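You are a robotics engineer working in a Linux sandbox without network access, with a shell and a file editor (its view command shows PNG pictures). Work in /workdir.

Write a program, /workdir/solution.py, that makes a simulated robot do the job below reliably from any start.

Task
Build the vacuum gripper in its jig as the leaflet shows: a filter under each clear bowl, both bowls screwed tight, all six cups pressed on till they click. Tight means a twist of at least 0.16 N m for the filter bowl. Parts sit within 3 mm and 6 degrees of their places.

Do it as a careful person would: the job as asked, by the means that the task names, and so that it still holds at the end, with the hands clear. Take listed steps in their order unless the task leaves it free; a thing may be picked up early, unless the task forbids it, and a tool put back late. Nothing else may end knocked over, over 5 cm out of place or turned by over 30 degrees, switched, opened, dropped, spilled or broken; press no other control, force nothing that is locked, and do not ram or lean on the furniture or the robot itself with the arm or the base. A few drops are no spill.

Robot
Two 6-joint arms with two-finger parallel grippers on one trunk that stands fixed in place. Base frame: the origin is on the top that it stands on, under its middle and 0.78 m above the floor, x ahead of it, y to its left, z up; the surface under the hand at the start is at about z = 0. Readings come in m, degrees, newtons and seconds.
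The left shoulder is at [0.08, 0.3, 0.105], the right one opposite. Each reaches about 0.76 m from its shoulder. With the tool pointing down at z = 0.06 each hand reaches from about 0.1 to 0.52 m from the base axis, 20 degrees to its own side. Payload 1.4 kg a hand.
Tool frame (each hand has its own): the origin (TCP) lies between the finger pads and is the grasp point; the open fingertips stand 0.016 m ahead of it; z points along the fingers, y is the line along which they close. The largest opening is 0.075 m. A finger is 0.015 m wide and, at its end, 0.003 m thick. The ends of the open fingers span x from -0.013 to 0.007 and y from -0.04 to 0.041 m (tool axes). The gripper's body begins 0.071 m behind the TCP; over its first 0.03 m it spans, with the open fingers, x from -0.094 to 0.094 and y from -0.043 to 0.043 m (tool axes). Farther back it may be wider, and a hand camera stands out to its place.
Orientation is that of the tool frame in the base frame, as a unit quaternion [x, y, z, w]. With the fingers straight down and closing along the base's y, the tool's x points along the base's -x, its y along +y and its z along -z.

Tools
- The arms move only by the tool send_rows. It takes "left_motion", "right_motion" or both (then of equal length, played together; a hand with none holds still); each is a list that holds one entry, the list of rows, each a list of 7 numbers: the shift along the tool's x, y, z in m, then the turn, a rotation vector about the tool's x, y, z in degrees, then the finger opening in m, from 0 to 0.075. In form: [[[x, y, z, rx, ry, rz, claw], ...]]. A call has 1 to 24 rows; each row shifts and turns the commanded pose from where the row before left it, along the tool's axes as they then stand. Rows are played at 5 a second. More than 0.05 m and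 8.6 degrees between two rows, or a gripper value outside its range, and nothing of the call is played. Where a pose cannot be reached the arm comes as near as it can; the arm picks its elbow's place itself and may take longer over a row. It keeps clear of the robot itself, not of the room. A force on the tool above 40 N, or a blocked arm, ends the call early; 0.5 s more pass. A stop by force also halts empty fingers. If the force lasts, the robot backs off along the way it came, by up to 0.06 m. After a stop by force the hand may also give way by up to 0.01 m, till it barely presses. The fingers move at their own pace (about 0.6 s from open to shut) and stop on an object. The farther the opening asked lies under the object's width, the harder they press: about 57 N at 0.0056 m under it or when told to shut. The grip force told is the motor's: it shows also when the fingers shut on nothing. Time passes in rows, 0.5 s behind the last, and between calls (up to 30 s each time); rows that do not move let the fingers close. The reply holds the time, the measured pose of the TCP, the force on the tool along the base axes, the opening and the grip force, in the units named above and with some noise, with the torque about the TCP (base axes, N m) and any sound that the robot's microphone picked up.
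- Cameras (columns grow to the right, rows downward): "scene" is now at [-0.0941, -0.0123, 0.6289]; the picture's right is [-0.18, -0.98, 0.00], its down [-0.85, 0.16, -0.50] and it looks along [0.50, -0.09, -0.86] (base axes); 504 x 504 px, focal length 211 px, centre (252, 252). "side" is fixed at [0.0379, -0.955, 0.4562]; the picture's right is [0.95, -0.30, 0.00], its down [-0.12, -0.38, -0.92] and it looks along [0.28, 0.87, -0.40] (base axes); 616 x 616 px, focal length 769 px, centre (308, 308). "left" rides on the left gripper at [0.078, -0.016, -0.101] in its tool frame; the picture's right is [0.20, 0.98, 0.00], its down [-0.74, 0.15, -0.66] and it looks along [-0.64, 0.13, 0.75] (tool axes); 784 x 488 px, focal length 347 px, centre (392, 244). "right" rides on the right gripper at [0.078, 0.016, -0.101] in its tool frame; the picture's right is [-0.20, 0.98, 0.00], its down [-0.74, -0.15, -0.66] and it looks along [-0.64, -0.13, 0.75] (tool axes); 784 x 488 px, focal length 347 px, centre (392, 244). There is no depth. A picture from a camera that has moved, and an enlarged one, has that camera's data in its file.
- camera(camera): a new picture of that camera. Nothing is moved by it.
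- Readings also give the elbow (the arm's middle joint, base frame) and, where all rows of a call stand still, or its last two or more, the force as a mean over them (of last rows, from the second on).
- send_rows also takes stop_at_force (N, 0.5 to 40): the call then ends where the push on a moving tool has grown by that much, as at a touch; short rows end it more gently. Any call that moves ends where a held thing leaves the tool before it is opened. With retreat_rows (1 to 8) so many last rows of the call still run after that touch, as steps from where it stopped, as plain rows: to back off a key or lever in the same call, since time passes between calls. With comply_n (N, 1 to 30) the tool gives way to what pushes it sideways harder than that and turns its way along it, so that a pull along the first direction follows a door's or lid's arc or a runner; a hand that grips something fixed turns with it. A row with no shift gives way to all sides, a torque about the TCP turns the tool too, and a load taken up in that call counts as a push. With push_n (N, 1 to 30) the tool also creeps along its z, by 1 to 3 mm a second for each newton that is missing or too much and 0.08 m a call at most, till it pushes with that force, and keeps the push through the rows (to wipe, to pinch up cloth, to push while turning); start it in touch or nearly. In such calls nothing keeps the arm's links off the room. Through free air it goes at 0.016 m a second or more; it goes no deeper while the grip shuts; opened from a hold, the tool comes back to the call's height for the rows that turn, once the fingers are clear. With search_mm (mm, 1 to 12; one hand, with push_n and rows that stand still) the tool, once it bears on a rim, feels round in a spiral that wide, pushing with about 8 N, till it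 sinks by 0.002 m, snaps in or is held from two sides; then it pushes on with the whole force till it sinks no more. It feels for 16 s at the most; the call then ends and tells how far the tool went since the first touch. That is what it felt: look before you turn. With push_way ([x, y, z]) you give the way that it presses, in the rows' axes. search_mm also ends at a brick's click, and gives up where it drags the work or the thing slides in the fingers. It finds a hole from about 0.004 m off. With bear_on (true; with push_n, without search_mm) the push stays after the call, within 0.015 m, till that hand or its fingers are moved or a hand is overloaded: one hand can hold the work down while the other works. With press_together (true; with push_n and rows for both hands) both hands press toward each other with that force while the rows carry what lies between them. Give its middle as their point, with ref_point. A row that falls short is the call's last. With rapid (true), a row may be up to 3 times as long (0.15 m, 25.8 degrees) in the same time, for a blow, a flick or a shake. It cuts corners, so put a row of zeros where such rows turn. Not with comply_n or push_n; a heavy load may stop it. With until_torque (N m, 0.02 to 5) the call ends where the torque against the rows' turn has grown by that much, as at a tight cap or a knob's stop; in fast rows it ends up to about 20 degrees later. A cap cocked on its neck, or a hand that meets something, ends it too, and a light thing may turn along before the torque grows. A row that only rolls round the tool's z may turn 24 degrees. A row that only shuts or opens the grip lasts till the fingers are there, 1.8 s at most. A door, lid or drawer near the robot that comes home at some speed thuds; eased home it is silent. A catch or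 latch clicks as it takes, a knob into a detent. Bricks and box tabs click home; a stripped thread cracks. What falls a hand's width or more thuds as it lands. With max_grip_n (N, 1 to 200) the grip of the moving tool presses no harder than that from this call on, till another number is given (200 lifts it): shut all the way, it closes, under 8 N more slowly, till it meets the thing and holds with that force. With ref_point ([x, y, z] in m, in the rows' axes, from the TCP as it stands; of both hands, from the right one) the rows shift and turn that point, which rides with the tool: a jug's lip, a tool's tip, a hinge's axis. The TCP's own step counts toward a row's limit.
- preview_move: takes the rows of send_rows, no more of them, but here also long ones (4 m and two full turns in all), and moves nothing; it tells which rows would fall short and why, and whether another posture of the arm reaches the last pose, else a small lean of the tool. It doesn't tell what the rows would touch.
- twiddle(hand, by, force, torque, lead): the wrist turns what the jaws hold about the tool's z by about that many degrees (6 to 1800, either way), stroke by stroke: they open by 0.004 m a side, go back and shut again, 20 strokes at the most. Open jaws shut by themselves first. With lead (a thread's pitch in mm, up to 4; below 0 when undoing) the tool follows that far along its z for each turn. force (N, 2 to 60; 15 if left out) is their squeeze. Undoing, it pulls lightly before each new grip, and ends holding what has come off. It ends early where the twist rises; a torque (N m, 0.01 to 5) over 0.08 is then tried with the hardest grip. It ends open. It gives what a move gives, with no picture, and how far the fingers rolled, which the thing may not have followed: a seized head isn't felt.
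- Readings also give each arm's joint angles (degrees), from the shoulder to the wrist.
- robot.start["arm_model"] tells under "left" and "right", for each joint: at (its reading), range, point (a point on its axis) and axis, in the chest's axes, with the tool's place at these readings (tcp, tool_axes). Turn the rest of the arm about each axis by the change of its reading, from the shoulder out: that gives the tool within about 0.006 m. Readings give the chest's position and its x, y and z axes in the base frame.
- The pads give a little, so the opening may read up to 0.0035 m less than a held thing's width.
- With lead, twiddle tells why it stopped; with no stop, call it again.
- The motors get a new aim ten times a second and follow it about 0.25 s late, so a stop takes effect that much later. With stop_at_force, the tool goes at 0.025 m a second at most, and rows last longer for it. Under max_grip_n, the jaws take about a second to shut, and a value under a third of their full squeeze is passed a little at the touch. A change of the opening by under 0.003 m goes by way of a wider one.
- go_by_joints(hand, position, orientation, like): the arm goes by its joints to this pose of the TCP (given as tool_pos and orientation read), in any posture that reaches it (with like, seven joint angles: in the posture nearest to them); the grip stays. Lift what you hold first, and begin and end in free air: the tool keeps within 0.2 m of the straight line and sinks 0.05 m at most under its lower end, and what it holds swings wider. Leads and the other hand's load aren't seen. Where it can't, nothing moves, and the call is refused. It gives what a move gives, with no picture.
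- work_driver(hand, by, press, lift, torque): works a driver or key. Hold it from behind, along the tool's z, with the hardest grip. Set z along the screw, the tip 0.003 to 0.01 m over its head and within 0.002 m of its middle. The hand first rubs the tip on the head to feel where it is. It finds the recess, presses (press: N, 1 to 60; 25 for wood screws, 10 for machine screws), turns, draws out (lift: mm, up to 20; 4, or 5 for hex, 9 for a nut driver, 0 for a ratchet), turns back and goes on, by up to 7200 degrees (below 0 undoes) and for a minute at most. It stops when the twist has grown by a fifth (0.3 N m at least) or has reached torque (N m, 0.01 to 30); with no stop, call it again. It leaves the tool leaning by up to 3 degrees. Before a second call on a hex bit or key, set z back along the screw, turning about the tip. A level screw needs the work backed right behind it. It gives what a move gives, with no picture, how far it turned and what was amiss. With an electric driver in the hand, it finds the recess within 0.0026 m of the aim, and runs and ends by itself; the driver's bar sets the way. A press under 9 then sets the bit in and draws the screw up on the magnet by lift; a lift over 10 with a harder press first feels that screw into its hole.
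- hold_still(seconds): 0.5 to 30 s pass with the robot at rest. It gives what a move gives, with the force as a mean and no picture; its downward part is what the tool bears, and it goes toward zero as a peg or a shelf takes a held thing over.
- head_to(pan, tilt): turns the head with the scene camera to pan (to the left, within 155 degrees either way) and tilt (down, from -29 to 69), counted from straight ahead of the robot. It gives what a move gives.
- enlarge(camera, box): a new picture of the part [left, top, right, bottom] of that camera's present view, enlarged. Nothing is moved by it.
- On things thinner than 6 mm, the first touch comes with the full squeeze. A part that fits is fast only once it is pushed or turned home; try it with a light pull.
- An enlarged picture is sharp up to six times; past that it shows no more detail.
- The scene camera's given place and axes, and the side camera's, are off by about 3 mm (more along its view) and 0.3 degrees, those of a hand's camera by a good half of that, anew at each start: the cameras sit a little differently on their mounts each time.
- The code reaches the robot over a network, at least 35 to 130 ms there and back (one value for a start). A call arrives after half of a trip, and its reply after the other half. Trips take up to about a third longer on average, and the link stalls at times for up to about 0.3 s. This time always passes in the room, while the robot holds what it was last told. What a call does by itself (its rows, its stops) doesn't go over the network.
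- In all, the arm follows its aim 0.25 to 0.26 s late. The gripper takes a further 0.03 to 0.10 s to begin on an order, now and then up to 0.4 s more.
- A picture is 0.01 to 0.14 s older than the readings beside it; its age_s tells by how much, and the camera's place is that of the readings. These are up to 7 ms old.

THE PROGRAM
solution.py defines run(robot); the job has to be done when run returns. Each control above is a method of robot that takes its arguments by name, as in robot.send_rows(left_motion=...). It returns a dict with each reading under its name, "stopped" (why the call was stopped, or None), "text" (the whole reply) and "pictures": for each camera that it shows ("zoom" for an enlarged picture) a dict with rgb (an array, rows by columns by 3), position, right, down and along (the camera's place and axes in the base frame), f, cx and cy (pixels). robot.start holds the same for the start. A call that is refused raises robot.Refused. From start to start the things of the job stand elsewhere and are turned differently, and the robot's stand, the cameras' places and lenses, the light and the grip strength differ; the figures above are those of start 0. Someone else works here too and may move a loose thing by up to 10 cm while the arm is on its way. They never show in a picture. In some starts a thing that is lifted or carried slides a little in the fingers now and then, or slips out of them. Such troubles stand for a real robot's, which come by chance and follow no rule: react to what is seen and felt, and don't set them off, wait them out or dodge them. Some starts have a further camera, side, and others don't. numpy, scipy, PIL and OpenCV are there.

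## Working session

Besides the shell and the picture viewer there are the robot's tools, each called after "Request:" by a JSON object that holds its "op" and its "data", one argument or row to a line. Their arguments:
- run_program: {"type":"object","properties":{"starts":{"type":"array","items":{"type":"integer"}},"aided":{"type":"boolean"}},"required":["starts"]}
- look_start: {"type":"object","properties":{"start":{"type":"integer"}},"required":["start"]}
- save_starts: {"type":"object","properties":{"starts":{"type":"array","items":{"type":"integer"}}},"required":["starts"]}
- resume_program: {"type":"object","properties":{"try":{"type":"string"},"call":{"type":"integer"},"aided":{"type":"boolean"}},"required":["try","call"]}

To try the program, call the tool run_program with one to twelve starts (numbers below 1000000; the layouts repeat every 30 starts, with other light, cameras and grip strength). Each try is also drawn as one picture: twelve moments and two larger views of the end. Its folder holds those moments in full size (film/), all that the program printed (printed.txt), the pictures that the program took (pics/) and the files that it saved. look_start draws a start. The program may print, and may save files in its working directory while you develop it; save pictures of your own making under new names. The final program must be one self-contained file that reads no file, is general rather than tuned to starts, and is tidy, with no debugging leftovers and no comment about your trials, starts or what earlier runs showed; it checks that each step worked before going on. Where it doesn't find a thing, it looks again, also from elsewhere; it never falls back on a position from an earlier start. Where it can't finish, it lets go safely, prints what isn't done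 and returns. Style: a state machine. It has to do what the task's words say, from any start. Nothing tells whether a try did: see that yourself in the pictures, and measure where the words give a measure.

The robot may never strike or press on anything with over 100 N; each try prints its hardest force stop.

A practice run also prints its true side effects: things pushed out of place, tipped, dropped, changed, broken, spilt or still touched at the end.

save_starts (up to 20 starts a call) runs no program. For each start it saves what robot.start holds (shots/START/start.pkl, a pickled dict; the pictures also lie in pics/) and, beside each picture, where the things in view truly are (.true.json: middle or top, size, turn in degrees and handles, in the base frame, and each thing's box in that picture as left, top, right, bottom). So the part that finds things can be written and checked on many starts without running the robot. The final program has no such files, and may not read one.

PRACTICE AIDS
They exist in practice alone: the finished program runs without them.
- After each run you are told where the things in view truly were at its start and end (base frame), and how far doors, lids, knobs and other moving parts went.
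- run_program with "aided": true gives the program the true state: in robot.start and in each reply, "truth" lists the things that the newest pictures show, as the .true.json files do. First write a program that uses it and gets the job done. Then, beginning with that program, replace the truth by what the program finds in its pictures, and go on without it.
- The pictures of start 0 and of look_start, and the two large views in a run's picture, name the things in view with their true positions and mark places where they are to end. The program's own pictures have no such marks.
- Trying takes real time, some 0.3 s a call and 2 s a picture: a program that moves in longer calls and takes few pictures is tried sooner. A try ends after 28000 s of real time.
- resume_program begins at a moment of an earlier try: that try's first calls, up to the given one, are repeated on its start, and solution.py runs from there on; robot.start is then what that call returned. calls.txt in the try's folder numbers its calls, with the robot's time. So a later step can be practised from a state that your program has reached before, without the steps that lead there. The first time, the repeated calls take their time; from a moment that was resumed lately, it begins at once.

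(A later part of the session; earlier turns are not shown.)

View /workdir/v/a.png

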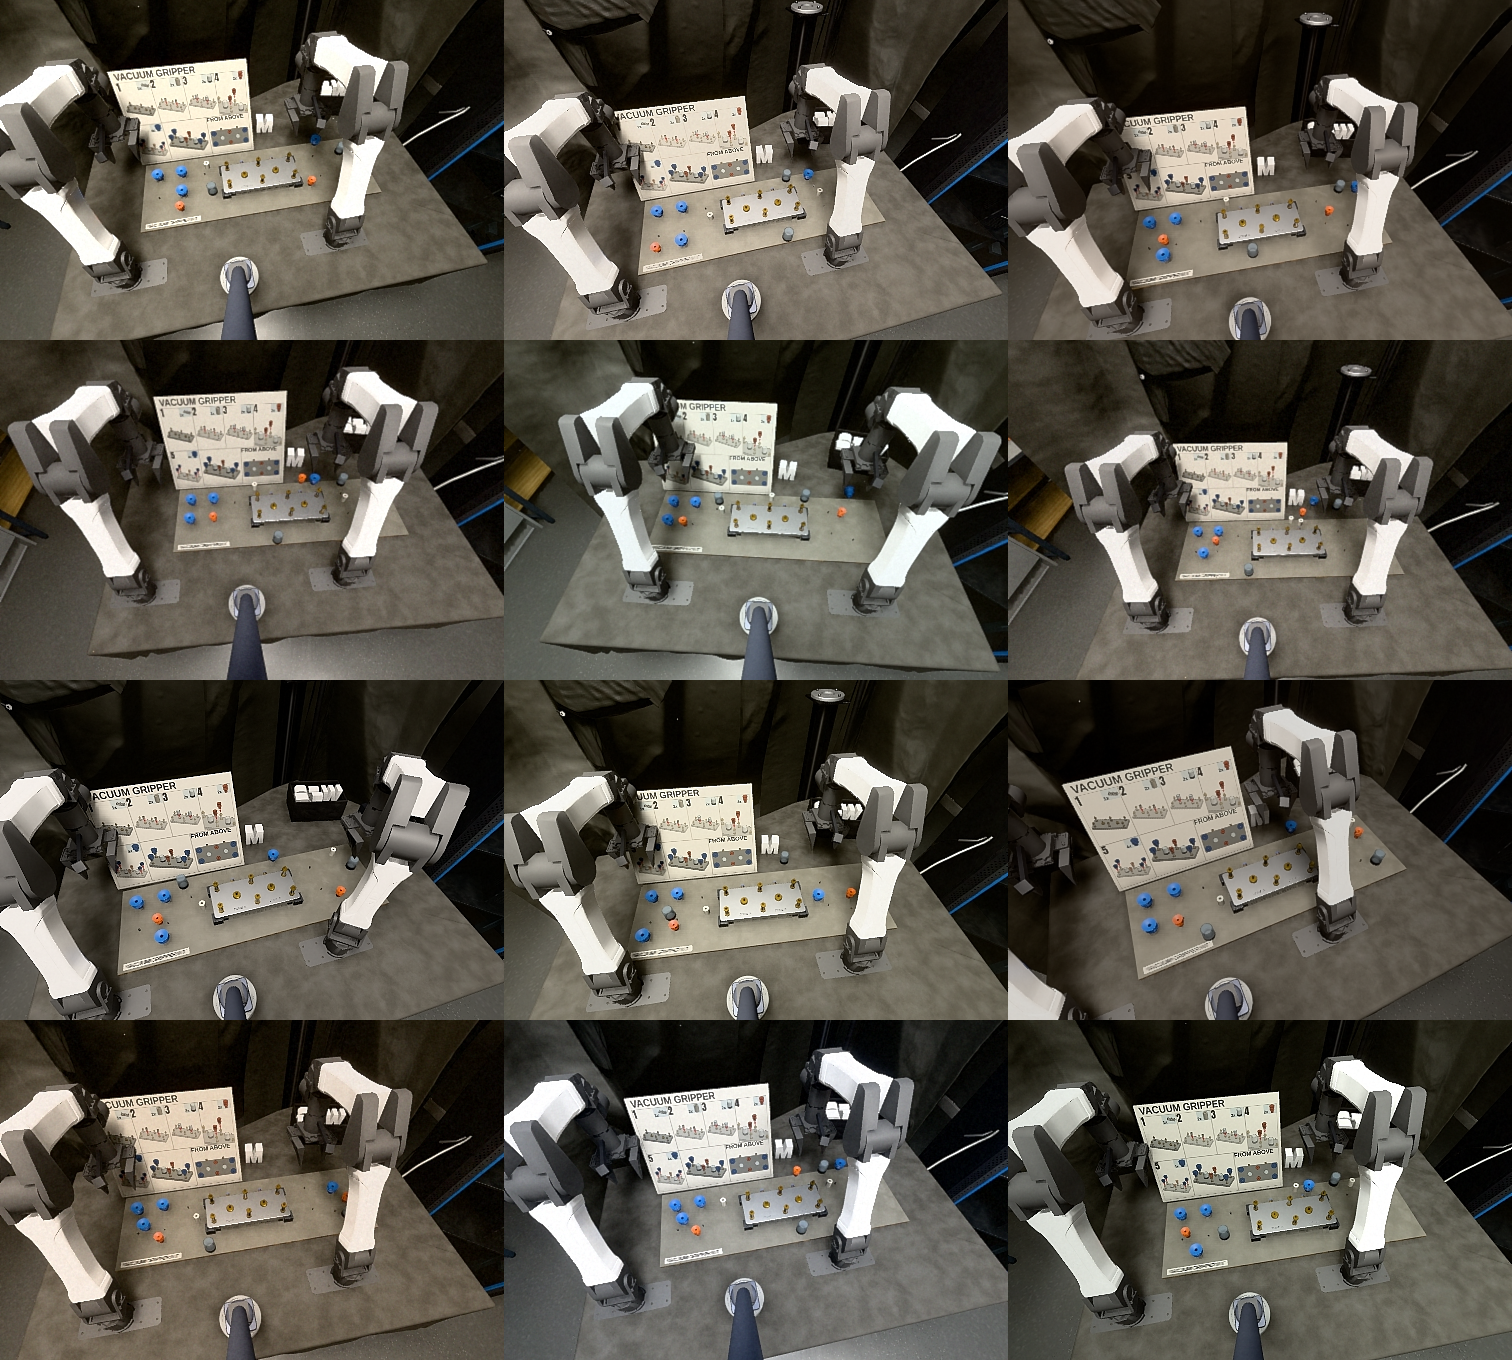

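```bash
cd /workdir; cat > solution.py <<'EOF'
import numpy as np
from PIL import Image
def run(robot):
    print([m for m in dir(robot) if not m.startswith('__')])
    def z(cam, box, name):
        r = robot.enlarge(camera=cam, box=box)
        p = r['pictures']['zoom']
        print(name, {k: (v if k != 'rgb' else v.shape) for k, v in p.items()}, r.get('time_s'), list(r.keys()))
        Image.fromarray(p['rgb']).save(name + '.png')
    z('scene', [160, 105, 300, 245], 'leaf')
    z('scene', [160, 120, 244, 204], 'leaf1')
    z('scene', [210, 120, 294, 204], 'leaf2')
    z('scene', [160, 155, 244, 239], 'leaf3')
    z('scene', [210, 155, 294, 239], 'leaf4')
    z('scene', [240, 190, 335, 285], 'man')
    z('scene', [160, 210, 260, 310], 'lparts')
    z('side', [250, 260, 420, 430], 'sideman')
EOF
```

```text
(no output)
```

Request:
{"op": "run_program", "data": {
  "starts": [3]
}}

```text
start 3: the program ran to its end; ended at 2 s after 8 calls; force stops 0; side effects: none; picture: runs/003_start3/film.png
truly, at the start (base frame, m): filter middle [0.428, -0.059, 0.023], turned -125.0 degrees; filter middle [0.346, -0.384, 0.023], turned -32.0 degrees; filter bowl middle [0.2, -0.116, 0.031], turned -176.0 degrees; filter bowl middle [0.427, -0.399, 0.031], turned -60.0 degrees; large bellows cup middle [0.375, 0.175, 0.026], turned -90.0 degrees; small bellows cup middle [0.295, 0.095, 0.026], turned -90.0 degrees; large bellows cup middle [0.375, 0.095, 0.026], turned -90.0 degrees; large bellows cup middle [0.295, 0.175, 0.026], turned -90.0 degrees; small bellows cup middle [0.444, -0.244, 0.026], turned -95.0 degrees; large bellows cup middle [0.436, -0.291, 0.026], turned 94.0 degrees; gripper manifold middle [0.324, -0.17, 0.046], turned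 -90.0 degrees; gripper kit board middle [0.315, -0.17, 0.016], turned -90.0 degrees; letter m middle [0.561, -0.238, 0.03], turned -98.0 degrees; letter r middle [0.641, -0.454, 0.072], turned -101.0 degrees; gripper leaflet middle [0.55, 0.035, 0.133], turned -90.0 degrees; letter a middle [0.64, -0.514, 0.072], turned -11.0 degrees
truly, at the end (base frame, m): filter middle [0.428, -0.059, 0.023], turned -125.0 degrees; filter middle [0.346, -0.384, 0.023], turned -32.0 degrees; filter bowl middle [0.2, -0.116, 0.031], turned -176.0 degrees; filter bowl middle [0.427, -0.399, 0.031], turned -60.0 degrees; large bellows cup middle [0.375, 0.175, 0.026], turned -90.0 degrees; small bellows cup middle [0.295, 0.095, 0.026], turned -90.0 degrees; large bellows cup middle [0.375, 0.095, 0.026], turned -90.0 degrees; large bellows cup middle [0.295, 0.175, 0.026], turned -90.0 degrees; small bellows cup middle [0.444, -0.244, 0.026], turned -95.0 degrees; large bellows cup middle [0.436, -0.291, 0.026], turned 94.0 degrees; gripper manifold middle [0.324, -0.17, 0.046], turned -90.0 degrees; gripper kit board middle [0.315, -0.17, 0.016], turned -90.0 degrees; letter m middle [0.561, -0.238, 0.03], turned -98.0 degrees; letter r middle [0.641, -0.454, 0.072], turned -101.0 degrees; gripper leaflet middle [0.55, 0.035, 0.133], turned -90.0 degrees; letter a middle [0.64, -0.514, 0.072], turned -11.0 degrees
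 f, cx and cy of its own', 'pictures']
leaf1 {'position': array([-0.0952, -0.0052,  0.6269]), 'right': array([-0.0797, -0.9968,  0.    ]), 'down': array([-0.8753,  0.07  , -0.4785]), 'along': array([ 0.4769, -0.0381, -0.8781]), 'f': 1223.3, 'cx': 552.0, 'cy': 792.0, 'age_s': 0.03, 'rgb': (504, 504, 3)} None ['stopped', 'text', '6.00 times; it has an f, cx and cy of its own', 'pictures']
leaf2 {'position': array([-0.0952, -0.0052,  0.6269]), 'right': array([-0.0797, -0.9968,  0.    ]), 'down': array([-0.8753,  0.07  , -0.4785]), 'along': array([ 0.4769, -0.0381, -0.8781]), 'f': 1223.3, 'cx': 252.0, 'cy': 792.0, 'age_s': 0.041, 'rgb': (504, 504, 3)} None ['stopped', 'text', '6.00 times; it has an f, cx and cy of its own', 'pictures']
leaf3 {'position': array([-0.0952, -0.0052,  0.6269]), 'right': array([-0.0797, -0.9968,  0.    ]), 'down': array([-0.8753,  0.07  , -0.4785]), 'along': array([ 0.4769, -0.0381, -0.8781]), 'f': 1223.3, 'cx': 552.0, 'cy': 582.0, 'age_s': 0.038, 'rgb': (504, 504, 3)} None ['stopped', 'text', '6.00 times; it has an f, cx and cy of its own', 'pictures']
leaf4 {'position': array([-0.0952, -0.0052,  0.6269]), 'right': array([-0.0797, -0.9968,  0.    ]), 'down': array([-0.8753,  0.07  , -0.4785]), 'along': array([ 0.4769, -0.0381, -0.8781]), 'f': 1223.3, 'cx': 252.0, 'cy': 582.0, 'age_s': 0.032, 'rgb': (504, 504, 3)} None ['stopped', 'text', '6.00 times; it has an f, cx and cy of its own', 'pictures']
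man {'position': array([-0.0952, -0.0052,  0.6269]), 'right': array([-0.0797, -0.9968,  0.    ]), 'down': array([-0.8753,  0.07  , -0.4785]), 'along': array([ 0.4769, -0.0381, -0.8781]), 'f': 1081.7, 'cx': 63.7, 'cy': 328.9, 'age_s': 0.023, 'rgb': (504, 504, 3)} None ['stopped', 'text', '5.31 times; it has an f, cx and cy of its own', 'pictures']
lparts {'position': array([-0.0952, -0.0052,  0.6269]), 'right': array([-0.0797, -0.9968,  0.    ]), 'down': array([-0.8753,  0.07  , -0.4785]), 'along': array([ 0.4769, -0.0381, -0.8781]), 'f': 1027.6, 'cx': 463.7, 'cy': 211.7, 'age_s': 0.03, 'rgb': (504, 504, 3)} None ['stopped', 'text', '5.04 times; it has an f, cx and cy of its own', 'pictures']
sideman {'position': array([-0.8416, -1.2999,  0.5621]), 'right': array([ 0.7159, -0.6982,  0.    ]), 'down': array([-0.1664, -0.1706, -0.9712]), 'along': array([ 0.6781,  0.6952, -0.2383]), 'f': 3066.3, 'cx': 210.2, 'cy': 173.9, 'age_s': 0.03, 'rgb': (616, 616, 3)} None ['stopped', 'text', '3.62 times; it has an f, cx and cy of its own', 'pictures']
```

```bash
cd /workdir; ls -R runs/003_start3 | head -60; head -c 1500 runs/003_start3/printed.txt; cat runs/003_start3/calls.txt; cd runs/003_start3; python3 -c "
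from PIL import Image
import numpy as np,glob
def L(n):
    f=glob.glob('**/'+n+'.png',recursive=True)[0]
    return np.array(Image.open(f).convert('RGB').resize((756,756),Image.LANCZOS))
Image.fromarray(np.vstack([np.hstack([L('leaf1'),L('leaf2')]),np.hstack([L('leaf3'),L('leaf4')])])).save('/workdir/v/a.png')
Image.fromarray(np.vstack([np.hstack([L('leaf'),L('man')]),np.hstack([L('lparts'),L('sideman')])])).save('/workdir/v/b.png')
"
```

```text
runs/003_start3:
calls.txt
film
film.png
leaf.png
leaf1.png
leaf2.png
leaf3.png
leaf4.png
lparts.png
man.png
pics
printed.txt
sideman.png
solution.py

runs/003_start3/film:
00_0s.png
01_0s.png
02_0s.png
03_0s.png
04_0s.png
05_0s.png
06_2s.png
07_2s.png
08_2s.png
09_2s.png
10_2s.png
11_2s.png

runs/003_start3/pics:
000_left.json
000_left.png
000_right.json
000_right.png
000_scene.json
000_scene.png
000_side.json
000_side.png
001_zoom.json
001_zoom.png
002_zoom.json
002_zoom.png
003_zoom.json
003_zoom.png
004_zoom.json
004_zoom.png
005_zoom.json
005_zoom.png
006_zoom.json
006_zoom.png
007_zoom.json
007_zoom.png
008_zoom.json
008_zoom.png
['Refused', '_answer', '_n', 'start']
leaf {'position': array([-0.0952, -0.0052,  0.6269]), 'right': array([-0.0797, -0.9968,  0.    ]), 'down': array([-0.8753,  0.07  , -0.4785]), 'along': array([ 0.4769, -0.0381, -0.8781]), 'f': 734.0, 'cx': 331.2, 'cy': 529.2, 'age_s': 0.033, 'rgb': (504, 504, 3)} None ['stopped', 'text', '3.60 times; it has an f, cx and cy of its own', 'pictures']
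leaf1 {'position': array([-0.0952, -0.0052,  0.6269]), 'right': array([-0.0797, -0.9968,  0.    ]), 'down': array([-0.8753,  0.07  , -0.4785]), 'along': array([ 0.4769, -0.0381, -0.8781]), 'f': 1223.3, 'cx': 552.0, 'cy': 792.0, 'age_s': 0.03, 'rgb': (504, 504, 3)} None ['stopped', 'text', '6.00 times; it has an f, cx and cy of its own', 'pictures']
leaf2 {'position': array([-0.0952, -0.0052,  0.6269]), 'right': array([-0.0797, -0.9968,  0.    ]), 'down': array([-0.8753,  0.07  , -0.4785]), 'along': array([ 0.4769, -0.0381, -0.8781]), 'f': 1223.3, 'cx': 252.0, 'cy': 792.0, 'age_s': 0.041, 'rgb': (504, 504, 3)} None ['stopped', 'text', '6.00 times; it has an f, cx and cy of its own', 'pictures']
leaf3 {'position': array([-0.0952, -0.0052,  0.6269]), 'right': array([-0.0797, -0.9968,  0.    ]), 'down': array([-0.8753,  0.07  , -0.4785]), 'along': array([ 0.4769, -0.0381, -0.8781]), 'f': 1223.3, 'cx': 552.0, 'cy': 582.0, 'age_s': 0.038, 'rgb': (504, 504, 3)} None ['stopped', 'text', '6.00 times; it has an f, cx and cy of its own', 'pictures']
leaf4 {'position': array([-0.0952, -0.0052,  0.6269]), 'r1 0.1 s enlarge
2 0.3 s enlarge
3 0.5 s enlarge
4 0.8 s enlarge
5 1.0 s enlarge
6 1.3 s enlarge
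7 1.6 s enlarge
8 1.8 s enlarge
```

View /workdir/v/a.png

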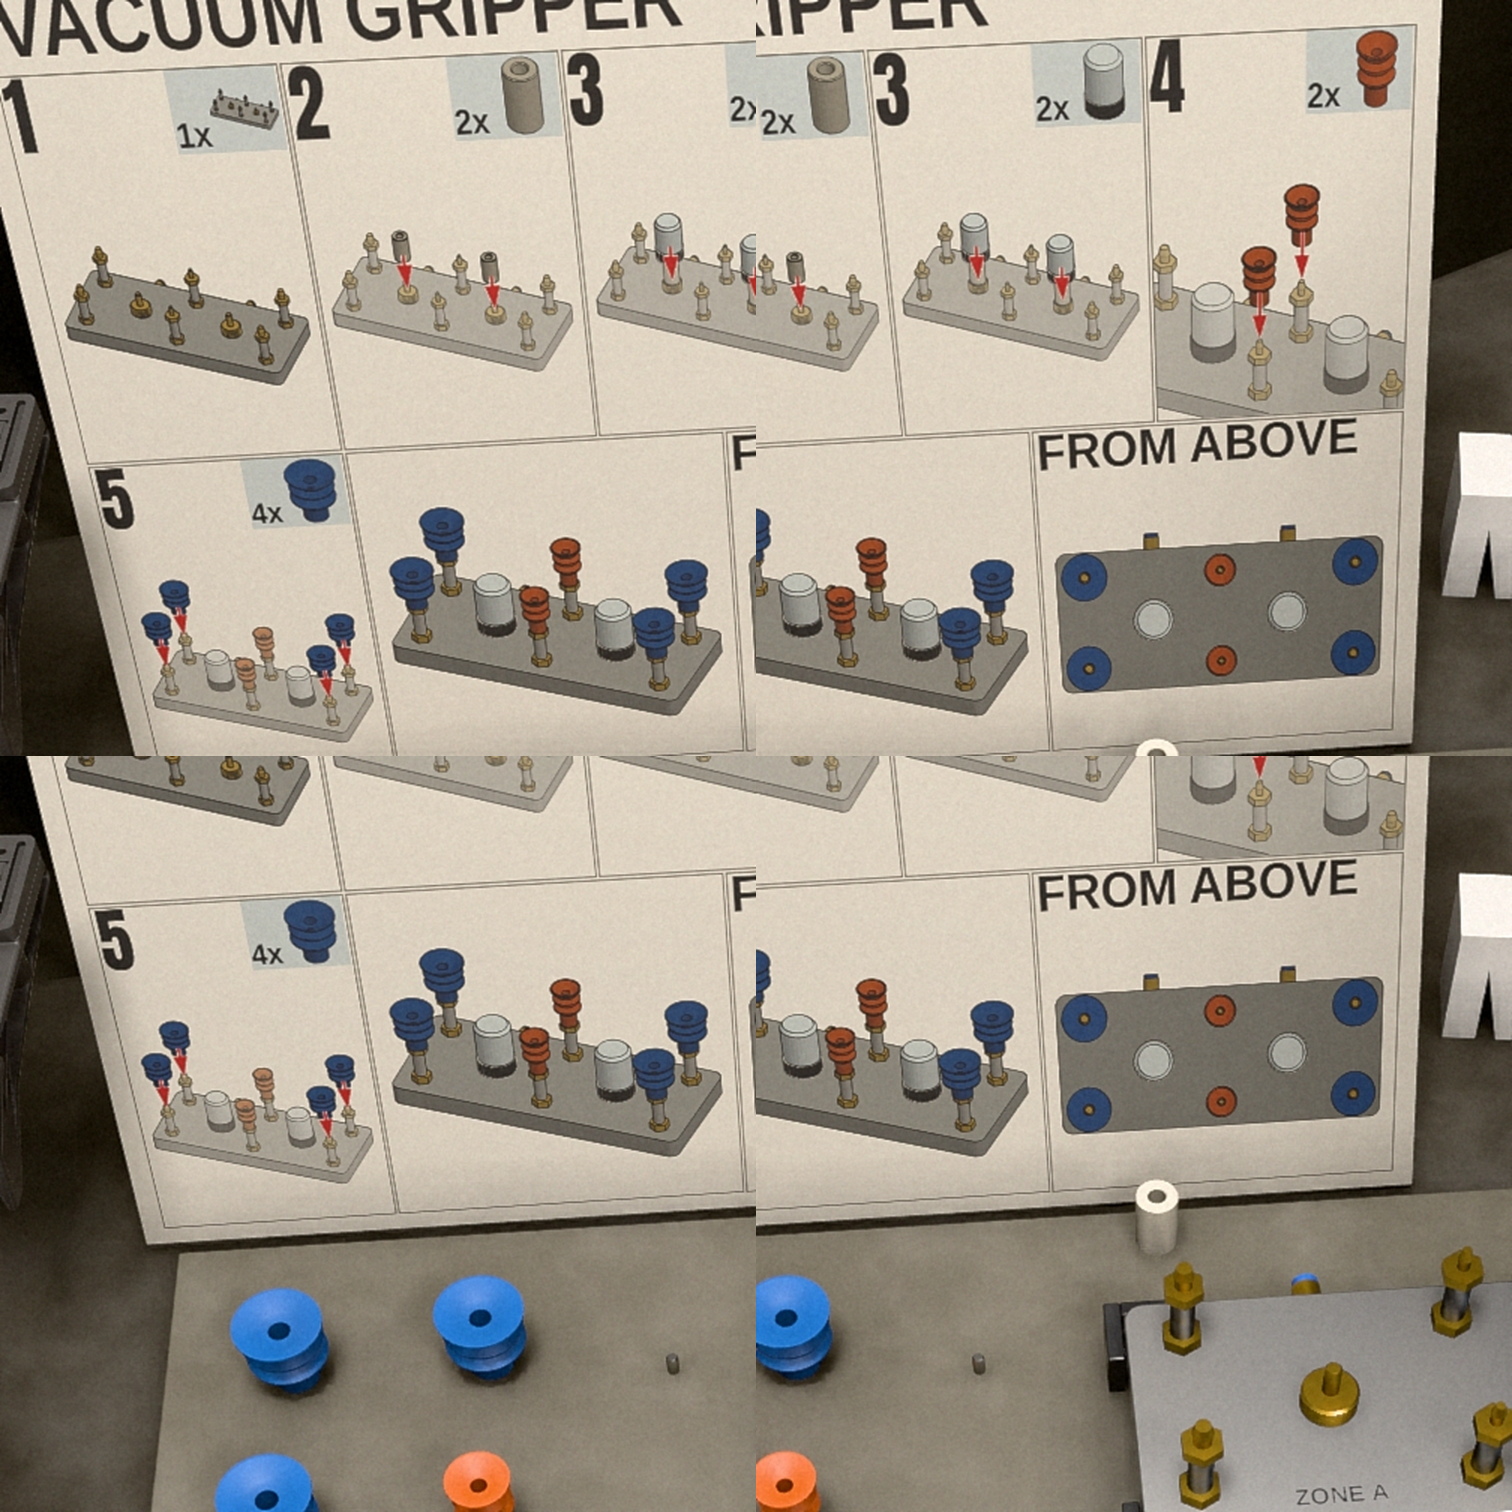

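View /workdir/v/b.png

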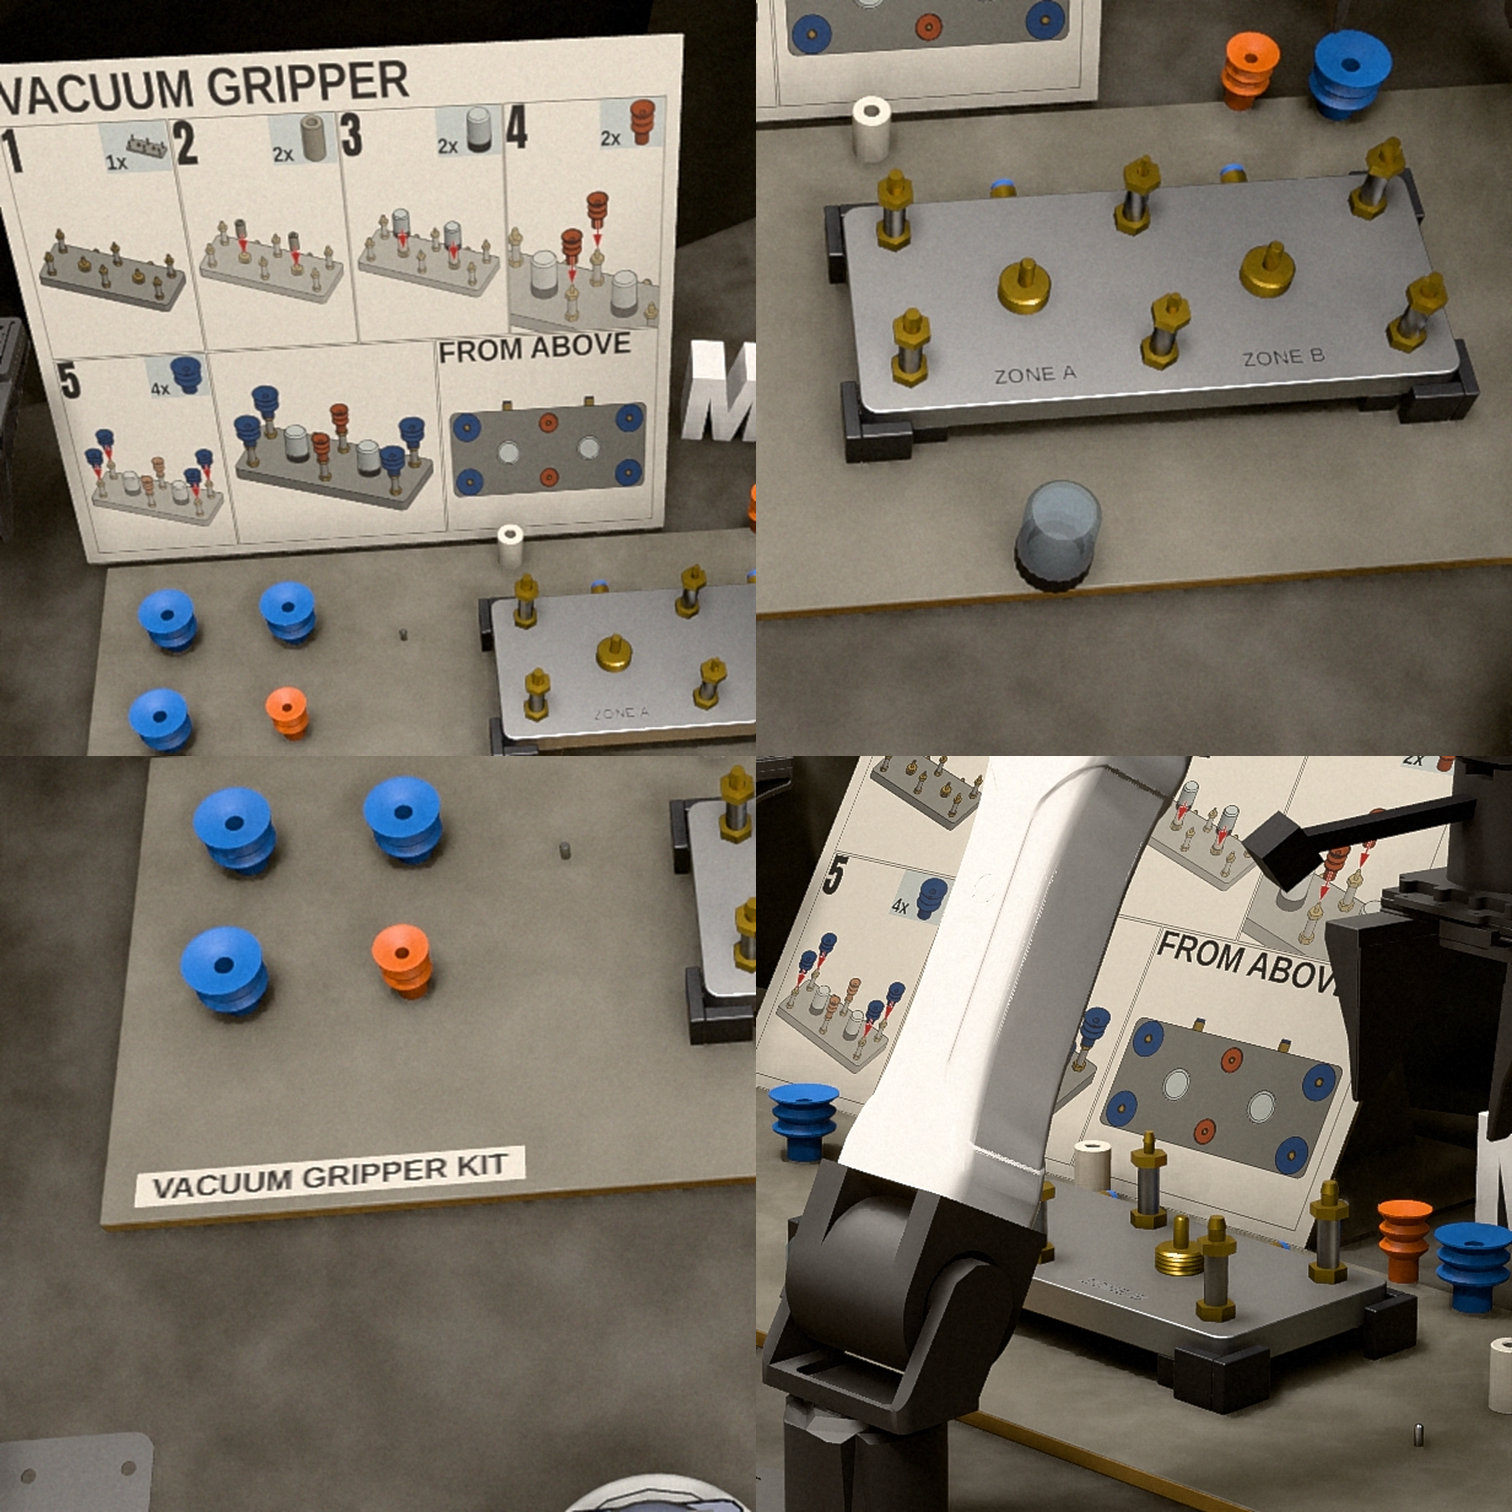

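```bash
cd /workdir; mkdir -p src; cat > src/kin0.py <<'EOF'
import numpy as np
from scipy.spatial.transform import Rotation as Rot

def rotv(v):
    return Rot.from_rotvec(v).as_matrix()
def vec(R):
    return Rot.from_matrix(R).as_rotvec()
def pose(R, p):
    T = np.eye(4); T[:3, :3] = R; T[:3, 3] = p
    return T
def inv(T):
    return pose(T[:3, :3].T, -T[:3, :3].T @ T[:3, 3])
JJ = [0, 1, 3, 4, 5, 6]
class Chain:
    def __init__(self, m, chest):
        self.at = np.radians(np.array(m['at'])[JJ])
        self.lim = np.radians(np.array(m['range'])[JJ])
        self.pt = np.array(m['point'])[JJ] + chest
        ax = np.array(m['axis'])[JJ]
        self.ax = ax / np.linalg.norm(ax, axis=1)[:, None]
        R = Rot.from_matrix(np.array(m['tool_axes']).T).as_matrix()
        self.T0 = pose(R, np.array(m['tcp']) + chest)
    def fk(self, q, full=False):
        T = np.eye(4); P = []; A = []
        for i in range(6):
            P.append(T[:3, :3] @ self.pt[i] + T[:3, 3]); A.append(T[:3, :3] @ self.ax[i])
            R = rotv(self.ax[i] * (q[i] - self.at[i]))
            T = T @ pose(R, self.pt[i] - R @ self.pt[i])
        T = T @ self.T0
        return (T, np.array(P), np.array(A)) if full else T
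    def jac(self, q):
        T, P, A = self.fk(q, True)
        return T, np.vstack([np.cross(A, T[:3, 3] - P).T, A.T])
    def ik(self, G, q=None, n=60):
        q = self.at.copy() if q is None else q.copy()
        W = np.array([1, 1, 1, .2, .2, .2])
        for _ in range(n):
            T, J = self.jac(q)
            e = np.r_[G[:3, 3] - T[:3, 3], vec(G[:3, :3] @ T[:3, :3].T)] * W
            if np.linalg.norm(e) < 1e-5: return q, True
            J = J * W[:, None]
            d = J.T @ np.linalg.solve(J @ J.T + 1e-5 * np.eye(6), e)
            d *= min(1, 0.3 / (np.abs(d).max()+1e-12))
            q = np.clip(q + d, self.lim[:, 0], self.lim[:, 1])
        return q, False
DOWN = np.diag([-1., 1, -1])
def hand_R(yaw, pitch=0.0):
    # yaw deg about base z; pitch>0: fingers point outward (away from the camera side)
    return rotv([0, 0, np.radians(yaw)]) @ rotv([0, -np.radians(pitch), 0]) @ DOWN
EOF
cat > t1.py <<'EOF'
import sys; sys.path.insert(0,'src')
from kin0 import *
import pickle
np.set_printoptions(precision=4,suppress=True,linewidth=200)
d=pickle.load(open('shots/0/start.pkl','rb'))
for h in ('left','right'):
    c=Chain(d['arm_model'][h],np.array(d['chest position']))
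    T,P,A=c.fk(np.radians([0,0,90,0,90,0]),True)
    print(h);print(T);print(P);print(A)
c=Chain(d['arm_model']['right'],np.array(d['chest position']))
for pitch in (0,15,30,45,-30,-45):
  for z in (0.025,0.09,0.13):
    out=[]
    for yaw in (0,45,90,110):
        ok=[];q=None
        for r in np.arange(0.08,0.75,0.01):
            q2,o=c.ik(pose(hand_R(yaw,pitch),[0.06+r,-0.3,z]),q)
            if o: ok.append(r);q=q2
        out.append((yaw,round(min(ok),2),round(max(ok),2)) if ok else (yaw,None))
    print(pitch,z,[tuple(map(lambda x: None if x is None else float(x),o)) for o in out])
EOF
python3 t1.py; python3 -c "import cv2,scipy,numpy;print(cv2.__version__,scipy.__version__,numpy.__version__)"; pip list 2>/dev/null | head -40
```

```text
left
[[ 0.      0.      1.      0.5653]
 [ 0.      1.     -0.      0.3001]
 [-1.      0.      0.      0.3849]
 [ 0.      0.      0.      1.    ]]
[[0.06   0.3001 0.064 ]
 [0.08   0.3001 0.1049]
 [0.08   0.3001 0.3689]
 [0.325  0.3001 0.4289]
 [0.399  0.3001 0.4684]
 [0.4343 0.3001 0.4289]]
[[ 0.      0.     -1.    ]
 [ 0.      1.      0.    ]
 [ 0.      1.      0.    ]
 [ 0.      1.      0.    ]
 [ 0.      0.0001  1.    ]
 [-1.      0.     -0.    ]]
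right
[[-0.     -0.      1.      0.5654]
 [ 0.0001  1.      0.     -0.2999]
 [-1.      0.0001 -0.      0.385 ]
 [ 0.      0.      0.      1.    ]]
[[ 0.06   -0.2999  0.064 ]
 [ 0.08   -0.2998  0.1049]
 [ 0.08   -0.2999  0.3689]
 [ 0.325  -0.2999  0.429 ]
 [ 0.3991 -0.2999  0.4685]
 [ 0.4344 -0.2999  0.429 ]]
[[ 0.      0.      1.    ]
 [-0.      1.      0.    ]
 [-0.      1.     -0.    ]
 [-0.      1.      0.    ]
 [-0.0001 -0.     -1.    ]
 [ 1.      0.     -0.    ]]
0 0.025 [(0.0, 0.08, 0.46), (45.0, 0.08, 0.47), (90.0, 0.08, 0.5), (110.0, 0.08, 0.52)]
0 0.09 [(0.0, 0.08, 0.42), (45.0, 0.08, 0.43), (90.0, 0.08, 0.46), (110.0, 0.08, 0.47)]
0 0.13 [(0.0, 0.08, 0.37), (45.0, 0.08, 0.38), (90.0, 0.11, 0.41), (110.0, 0.12, 0.43)]
15 0.025 [(0.0, 0.08, 0.52), (45.0, 0.08, 0.52), (90.0, 0.08, 0.5), (110.0, 0.08, 0.48)]
15 0.09 [(0.0, 0.08, 0.5), (45.0, 0.08, 0.49), (90.0, 0.08, 0.46), (110.0, 0.1, 0.43)]
15 0.13 [(0.0, 0.08, 0.47), (45.0, 0.08, 0.46), (90.0, 0.13, 0.41), (110.0, 0.16, 0.36)]
30 0.025 [(0.0, 0.08, 0.59), (45.0, 0.08, 0.56), (90.0, 0.1, 0.49), (110.0, None)]
30 0.09 [(0.0, 0.08, 0.57), (45.0, 0.08, 0.54), (90.0, 0.12, 0.44), (110.0, None)]
30 0.13 [(0.0, 0.08, 0.55), (45.0, 0.1, 0.52), (90.0, 0.17, 0.39), (110.0, None)]
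45 0.025 [(0.0, 0.13, 0.66), (45.0, 0.09, 0.61), (90.0, 0.24, 0.47), (110.0, None)]
45 0.09 [(0.0, 0.08, 0.64), (45.0, 0.11, 0.59), (90.0, 0.24, 0.41), (110.0, None)]
45 0.13 [(0.0, 0.08, 0.62), (45.0, 0.13, 0.57), (90.0, None), (110.0, None)]
-30 0.025 [(0.0, 0.08, 0.28), (45.0, 0.08, 0.34), (90.0, 0.08, 0.49), (110.0, 0.08, 0.55)]
-30 0.09 [(0.0, 0.08, 0.18), (45.0, 0.08, 0.25), (90.0, 0.08, 0.45), (110.0, 0.08, 0.53)]
-30 0.13 [(0.0, None), (45.0, None), (90.0, 0.14, 0.4), (110.0, 0.13, 0.51)]
-45 0.025 [(0.0, 0.08, 0.2), (45.0, 0.08, 0.25), (90.0, 0.08, 0.47), (110.0, 0.08, 0.56)]
-45 0.09 [(0.0, None), (45.0, 0.08, 0.11), (90.0, 0.08, 0.42), (110.0, 0.08, 0.55)]
-45 0.13 [(0.0, None), (45.0, None), (90.0, 0.18, 0.35), (110.0, 0.15, 0.53)]
4.12.0 1.16.1 2.3.5
```

```bash
cd /workdir; cat > src/e1.py <<'EOF'
import pickle
from PIL import Image
np.set_printoptions(precision=4,suppress=True,linewidth=200)
def rd(r,h):
    return pose(Rot.from_quat(r[h+'_orientation']).as_matrix(), r[h+'_tool_pos'])
def rows_to(A,B,grip,step=0.03,ang=7):
    d=B[:3,3]-A[:3,3]; w=vec(A[:3,:3].T@B[:3,:3])
    n=int(max(1,np.ceil(np.linalg.norm(d)/step),np.ceil(np.degrees(np.linalg.norm(w))/ang)))
    rows=[];R=A[:3,:3]
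    for i in range(n):
        rows.append([*(R.T@d/n),*np.degrees(w/n),grip]);R=R@rotv(w/n)
    return [[float(x) for x in r] for r in rows]
def run(robot):
    r=robot.start;h='right'
    def show(tag,r):
        print(tag,r['time_s'],r[h+'_tool_pos'],np.degrees(vec(rd(r,h)[:3,:3]@DOWN)).round(2),r[h+'_wrist_force'],r[h+'_moment'],r[h+'_joint angles'],r['stopped'],list(r['pictures']))
    show('start',r)
    for i in range(3):
        r=robot.send_rows(right_motion=[[[0,0,0,0,0,0,0.075]]]);show('zero',r)
    print(r['text'])
    for ax in (2,0,1):
      for s in (-1,1):
        for i in range(8):
            row=[0,0,0,0,0,0,0.075];row[ax]=s*0.002
            r=robot.send_rows(right_motion=[[row]]);show('ax%d %d'%(ax,s),r)
    r=robot.hold_still(seconds=2);show('hold',r)
    print(robot.preview_move(right_motion=[[[0,0,0,0,0,0,0.075]]]))
    print(robot.preview_move(right_motion=[[[-0.3,0,0,0,0,0,0.075]]]))
    G=pose(hand_R(60),[0.25,-0.10,0.14])
    r=robot.send_rows(right_motion=[rows_to(rd(r,h),G,0.075)]);show('G',r)
    r=robot.camera(camera='right');print(r['text'])
    r=robot.enlarge(camera='scene',box=[210,130,380,300])
    r=robot.go_by_joints(hand='right',position=[0.25,-0.15,0.14],orientation=[float(x) for x in Rot.from_matrix(hand_R(0)).as_quat()]);show('gbj',r)
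    r=robot.send_rows(right_motion=[[[0,0,0,0,0,0,0.075]]]);show('zero',r)
    r=robot.camera(camera='right')
    r=robot.enlarge(camera='scene',box=[210,130,380,300])
    r=robot.go_by_joints(hand='right',position=[0.35,-0.15,0.2],orientation=[float(x) for x in Rot.from_matrix(hand_R(60,60)).as_quat()]);show('gbj',r)
    r=robot.enlarge(camera='scene',box=[210,130,380,300])
    r=robot.camera(camera='side')
EOF
cat src/kin0.py src/e1.py > solution.py
```

```text
(no output)
```

Request:
{"op": "run_program", "data": {
  "starts": [3]
}}

```text
start 3: the program ran to its end; ended at 49 s after 64 calls; force stops 0; side effects: none; picture: runs/004_start3/film.png
truly, at the start (base frame, m): filter middle [0.428, -0.059, 0.023], turned -125.0 degrees; filter middle [0.346, -0.384, 0.023], turned -32.0 degrees; filter bowl middle [0.2, -0.116, 0.031], turned -176.0 degrees; filter bowl middle [0.427, -0.399, 0.031], turned -60.0 degrees; large bellows cup middle [0.375, 0.175, 0.026], turned -90.0 degrees; small bellows cup middle [0.295, 0.095, 0.026], turned -90.0 degrees; large bellows cup middle [0.375, 0.095, 0.026], turned -90.0 degrees; large bellows cup middle [0.295, 0.175, 0.026], turned -90.0 degrees; small bellows cup middle [0.444, -0.244, 0.026], turned -95.0 degrees; large bellows cup middle [0.436, -0.291, 0.026], turned 94.0 degrees; gripper manifold middle [0.324, -0.17, 0.046], turned -90.0 degrees; gripper kit board middle [0.315, -0.17, 0.016], turned -90.0 degrees; letter m middle [0.561, -0.238, 0.03], turned -98.0 degrees; letter r middle [0.641, -0.454, 0.072], turned -101.0 degrees; gripper leaflet middle [0.55, 0.035, 0.133], turned -90.0 degrees; letter a middle [0.64, -0.514, 0.072], turned -11.0 degrees
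truly, at the end (base frame, m): filter middle [0.428, -0.059, 0.023], turned -125.0 degrees; filter middle [0.346, -0.384, 0.023], turned -32.0 degrees; filter bowl middle [0.2, -0.116, 0.031], turned -176.0 degrees; filter bowl middle [0.427, -0.399, 0.031], turned -60.0 degrees; large bellows cup middle [0.375, 0.175, 0.026], turned -90.0 degrees; small bellows cup middle [0.295, 0.095, 0.026], turned -90.0 degrees; large bellows cup middle [0.375, 0.095, 0.026], turned -90.0 degrees; large bellows cup middle [0.295, 0.175, 0.026], turned -90.0 degrees; small bellows cup middle [0.444, -0.244, 0.026], turned -95.0 degrees; large bellows cup middle [0.436, -0.291, 0.026], turned 94.0 degrees; gripper manifold middle [0.324, -0.17, 0.046], turned -90.0 degrees; gripper kit board middle [0.315, -0.17, 0.016], turned -90.0 degrees; letter m middle [0.561, -0.238, 0.03], turned -98.0 degrees; gripper leaflet middle [0.55, 0.035, 0.133], turned -90.0 degrees; letter r middle [0.641, -0.454, 0.072], turned -101.0 degrees
 27.1, 0.0, 73.0, 82.2, 89.7, -1.3] None []
ax1 -1 33.9 [0.398, -0.3103, 0.1178] [ 0.46  2.29 -0.23] [3.6, 0.7, 0.4] [-0.03, 0.04, -0.01] [-1.7, 27.1, 0.0, 73.0, 82.2, 89.7, -1.5] None []
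ax1 1 34.6 [0.398, -0.3099, 0.1178] [ 0.46  2.29 -0.23] [3.3, 0.8, 1.5] [0.0, 0.03, 0.02] [-1.6, 27.1, 0.0, 73.0, 82.2, 89.7, -1.5] None []
ax1 1 35.4 [0.3979, -0.3087, 0.1176] [0.46 2.29 0.  ] [3.8, 0.8, 1.2] [0.01, 0.02, 0.02] [-1.5, 27.1, 0.0, 73.0, 82.2, 89.7, -1.4] None []
ax1 1 36.2 [0.398, -0.3074, 0.1178] [0.46 2.29 0.11] [3.6, -1.5, 1.4] [0.03, 0.04, 0.02] [-1.3, 27.1, 0.0, 73.0, 82.2, 89.7, -1.3] None []
ax1 1 37.0 [0.3971, -0.3052, 0.1179] [0.34 2.41 0.11] [-1.0, -0.5, -1.4] [-0.02, -0.01, 0.01] [-0.9, 26.9, 0.0, 73.3, 82.2, 89.6, -1.0] None []
ax1 1 37.8 [0.3973, -0.3035, 0.118] [0.34 2.29 0.11] [4.0, 0.2, 0.5] [0.02, -0.01, 0.01] [-0.7, 26.8, 0.0, 73.3, 82.1, 89.6, -0.8] None []
ax1 1 38.6 [0.3974, -0.3016, 0.118] [0.34 2.29 0.11] [1.3, -1.5, 0.5] [-0.01, 0.01, 0.02] [-0.4, 26.8, 0.0, 73.3, 82.1, 89.6, -0.5] None []
ax1 1 39.4 [0.3975, -0.2996, 0.1177] [0.34 2.29 0.11] [1.6, -1.0, 0.1] [-0.02, 0.02, 0.03] [-0.1, 26.8, 0.0, 73.4, 82.0, 89.6, -0.2] None []
ax1 1 40.1 [0.3976, -0.2975, 0.1176] [0.34 2.29 0.11] [2.0, 0.0, 0.6] [-0.02, 0.03, 0.03] [0.2, 26.8, 0.0, 73.4, 82.0, 89.6, 0.1] None []
hold 42.7 [0.3976, -0.2975, 0.1176] [0.34 2.18 0.11] [1.9, 0.4, 0.6] [-0.02, 0.01, 0.04] [0.2, 26.8, 0.0, 73.4, 82.0, 89.6, 0.1] None []
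{'stopped': None, 'text': 'every row is in reach', 'every row is in reach': '', 'pictures': {}}
{'stopped': None, 'text': 'right hand would fall short: row 1 (row 1: joint 4 at its end (1 is at the shoulder); short by 0.257 m and 0.0 degrees; no clear posture reaches the last pose from here)', 'right hand would fall short': 'row 1 (row 1: joint 4 at its end (1 is at the shoulder); short by 0.257 m and 0.0 degrees; no clear posture reaches the last pose from here)', 'pictures': {}}
G 45.4 [0.2492, -0.0983, 0.1404] [ 0.12 -0.48 59.75] [0.9, 0.4, 0.2] [0.07, 0.02, 0.01] [48.6, 10.0, 0.0, 90.2, 79.3, 90.0, -11.1] None []
taken
gbj 46.6 [0.2511, -0.1503, 0.139] [-0.23  0.    0.34] [1.0, 1.3, 1.4] [-0.04, 0.02, 0.06] [32.6, 1.6, 0.0, 99.8, 78.7, 90.1, 32.3] None []
zero 47.4 [0.2509, -0.1505, 0.1391] [-0.23  0.11  0.34] [0.2, 0.8, 1.0] [-0.03, 0.0, 0.0] [32.6, 1.6, 0.0, 99.8, 78.8, 90.2, 32.3] None []
gbj 48.8 [0.351, -0.1499, 0.1998] [ 31.15 -53.91  53.79] [2.8, 1.9, 1.6] [0.03, 0.01, -0.07] [11.0, -20.5, 0.0, 120.1, 31.9, 49.5, -29.6] None []
```

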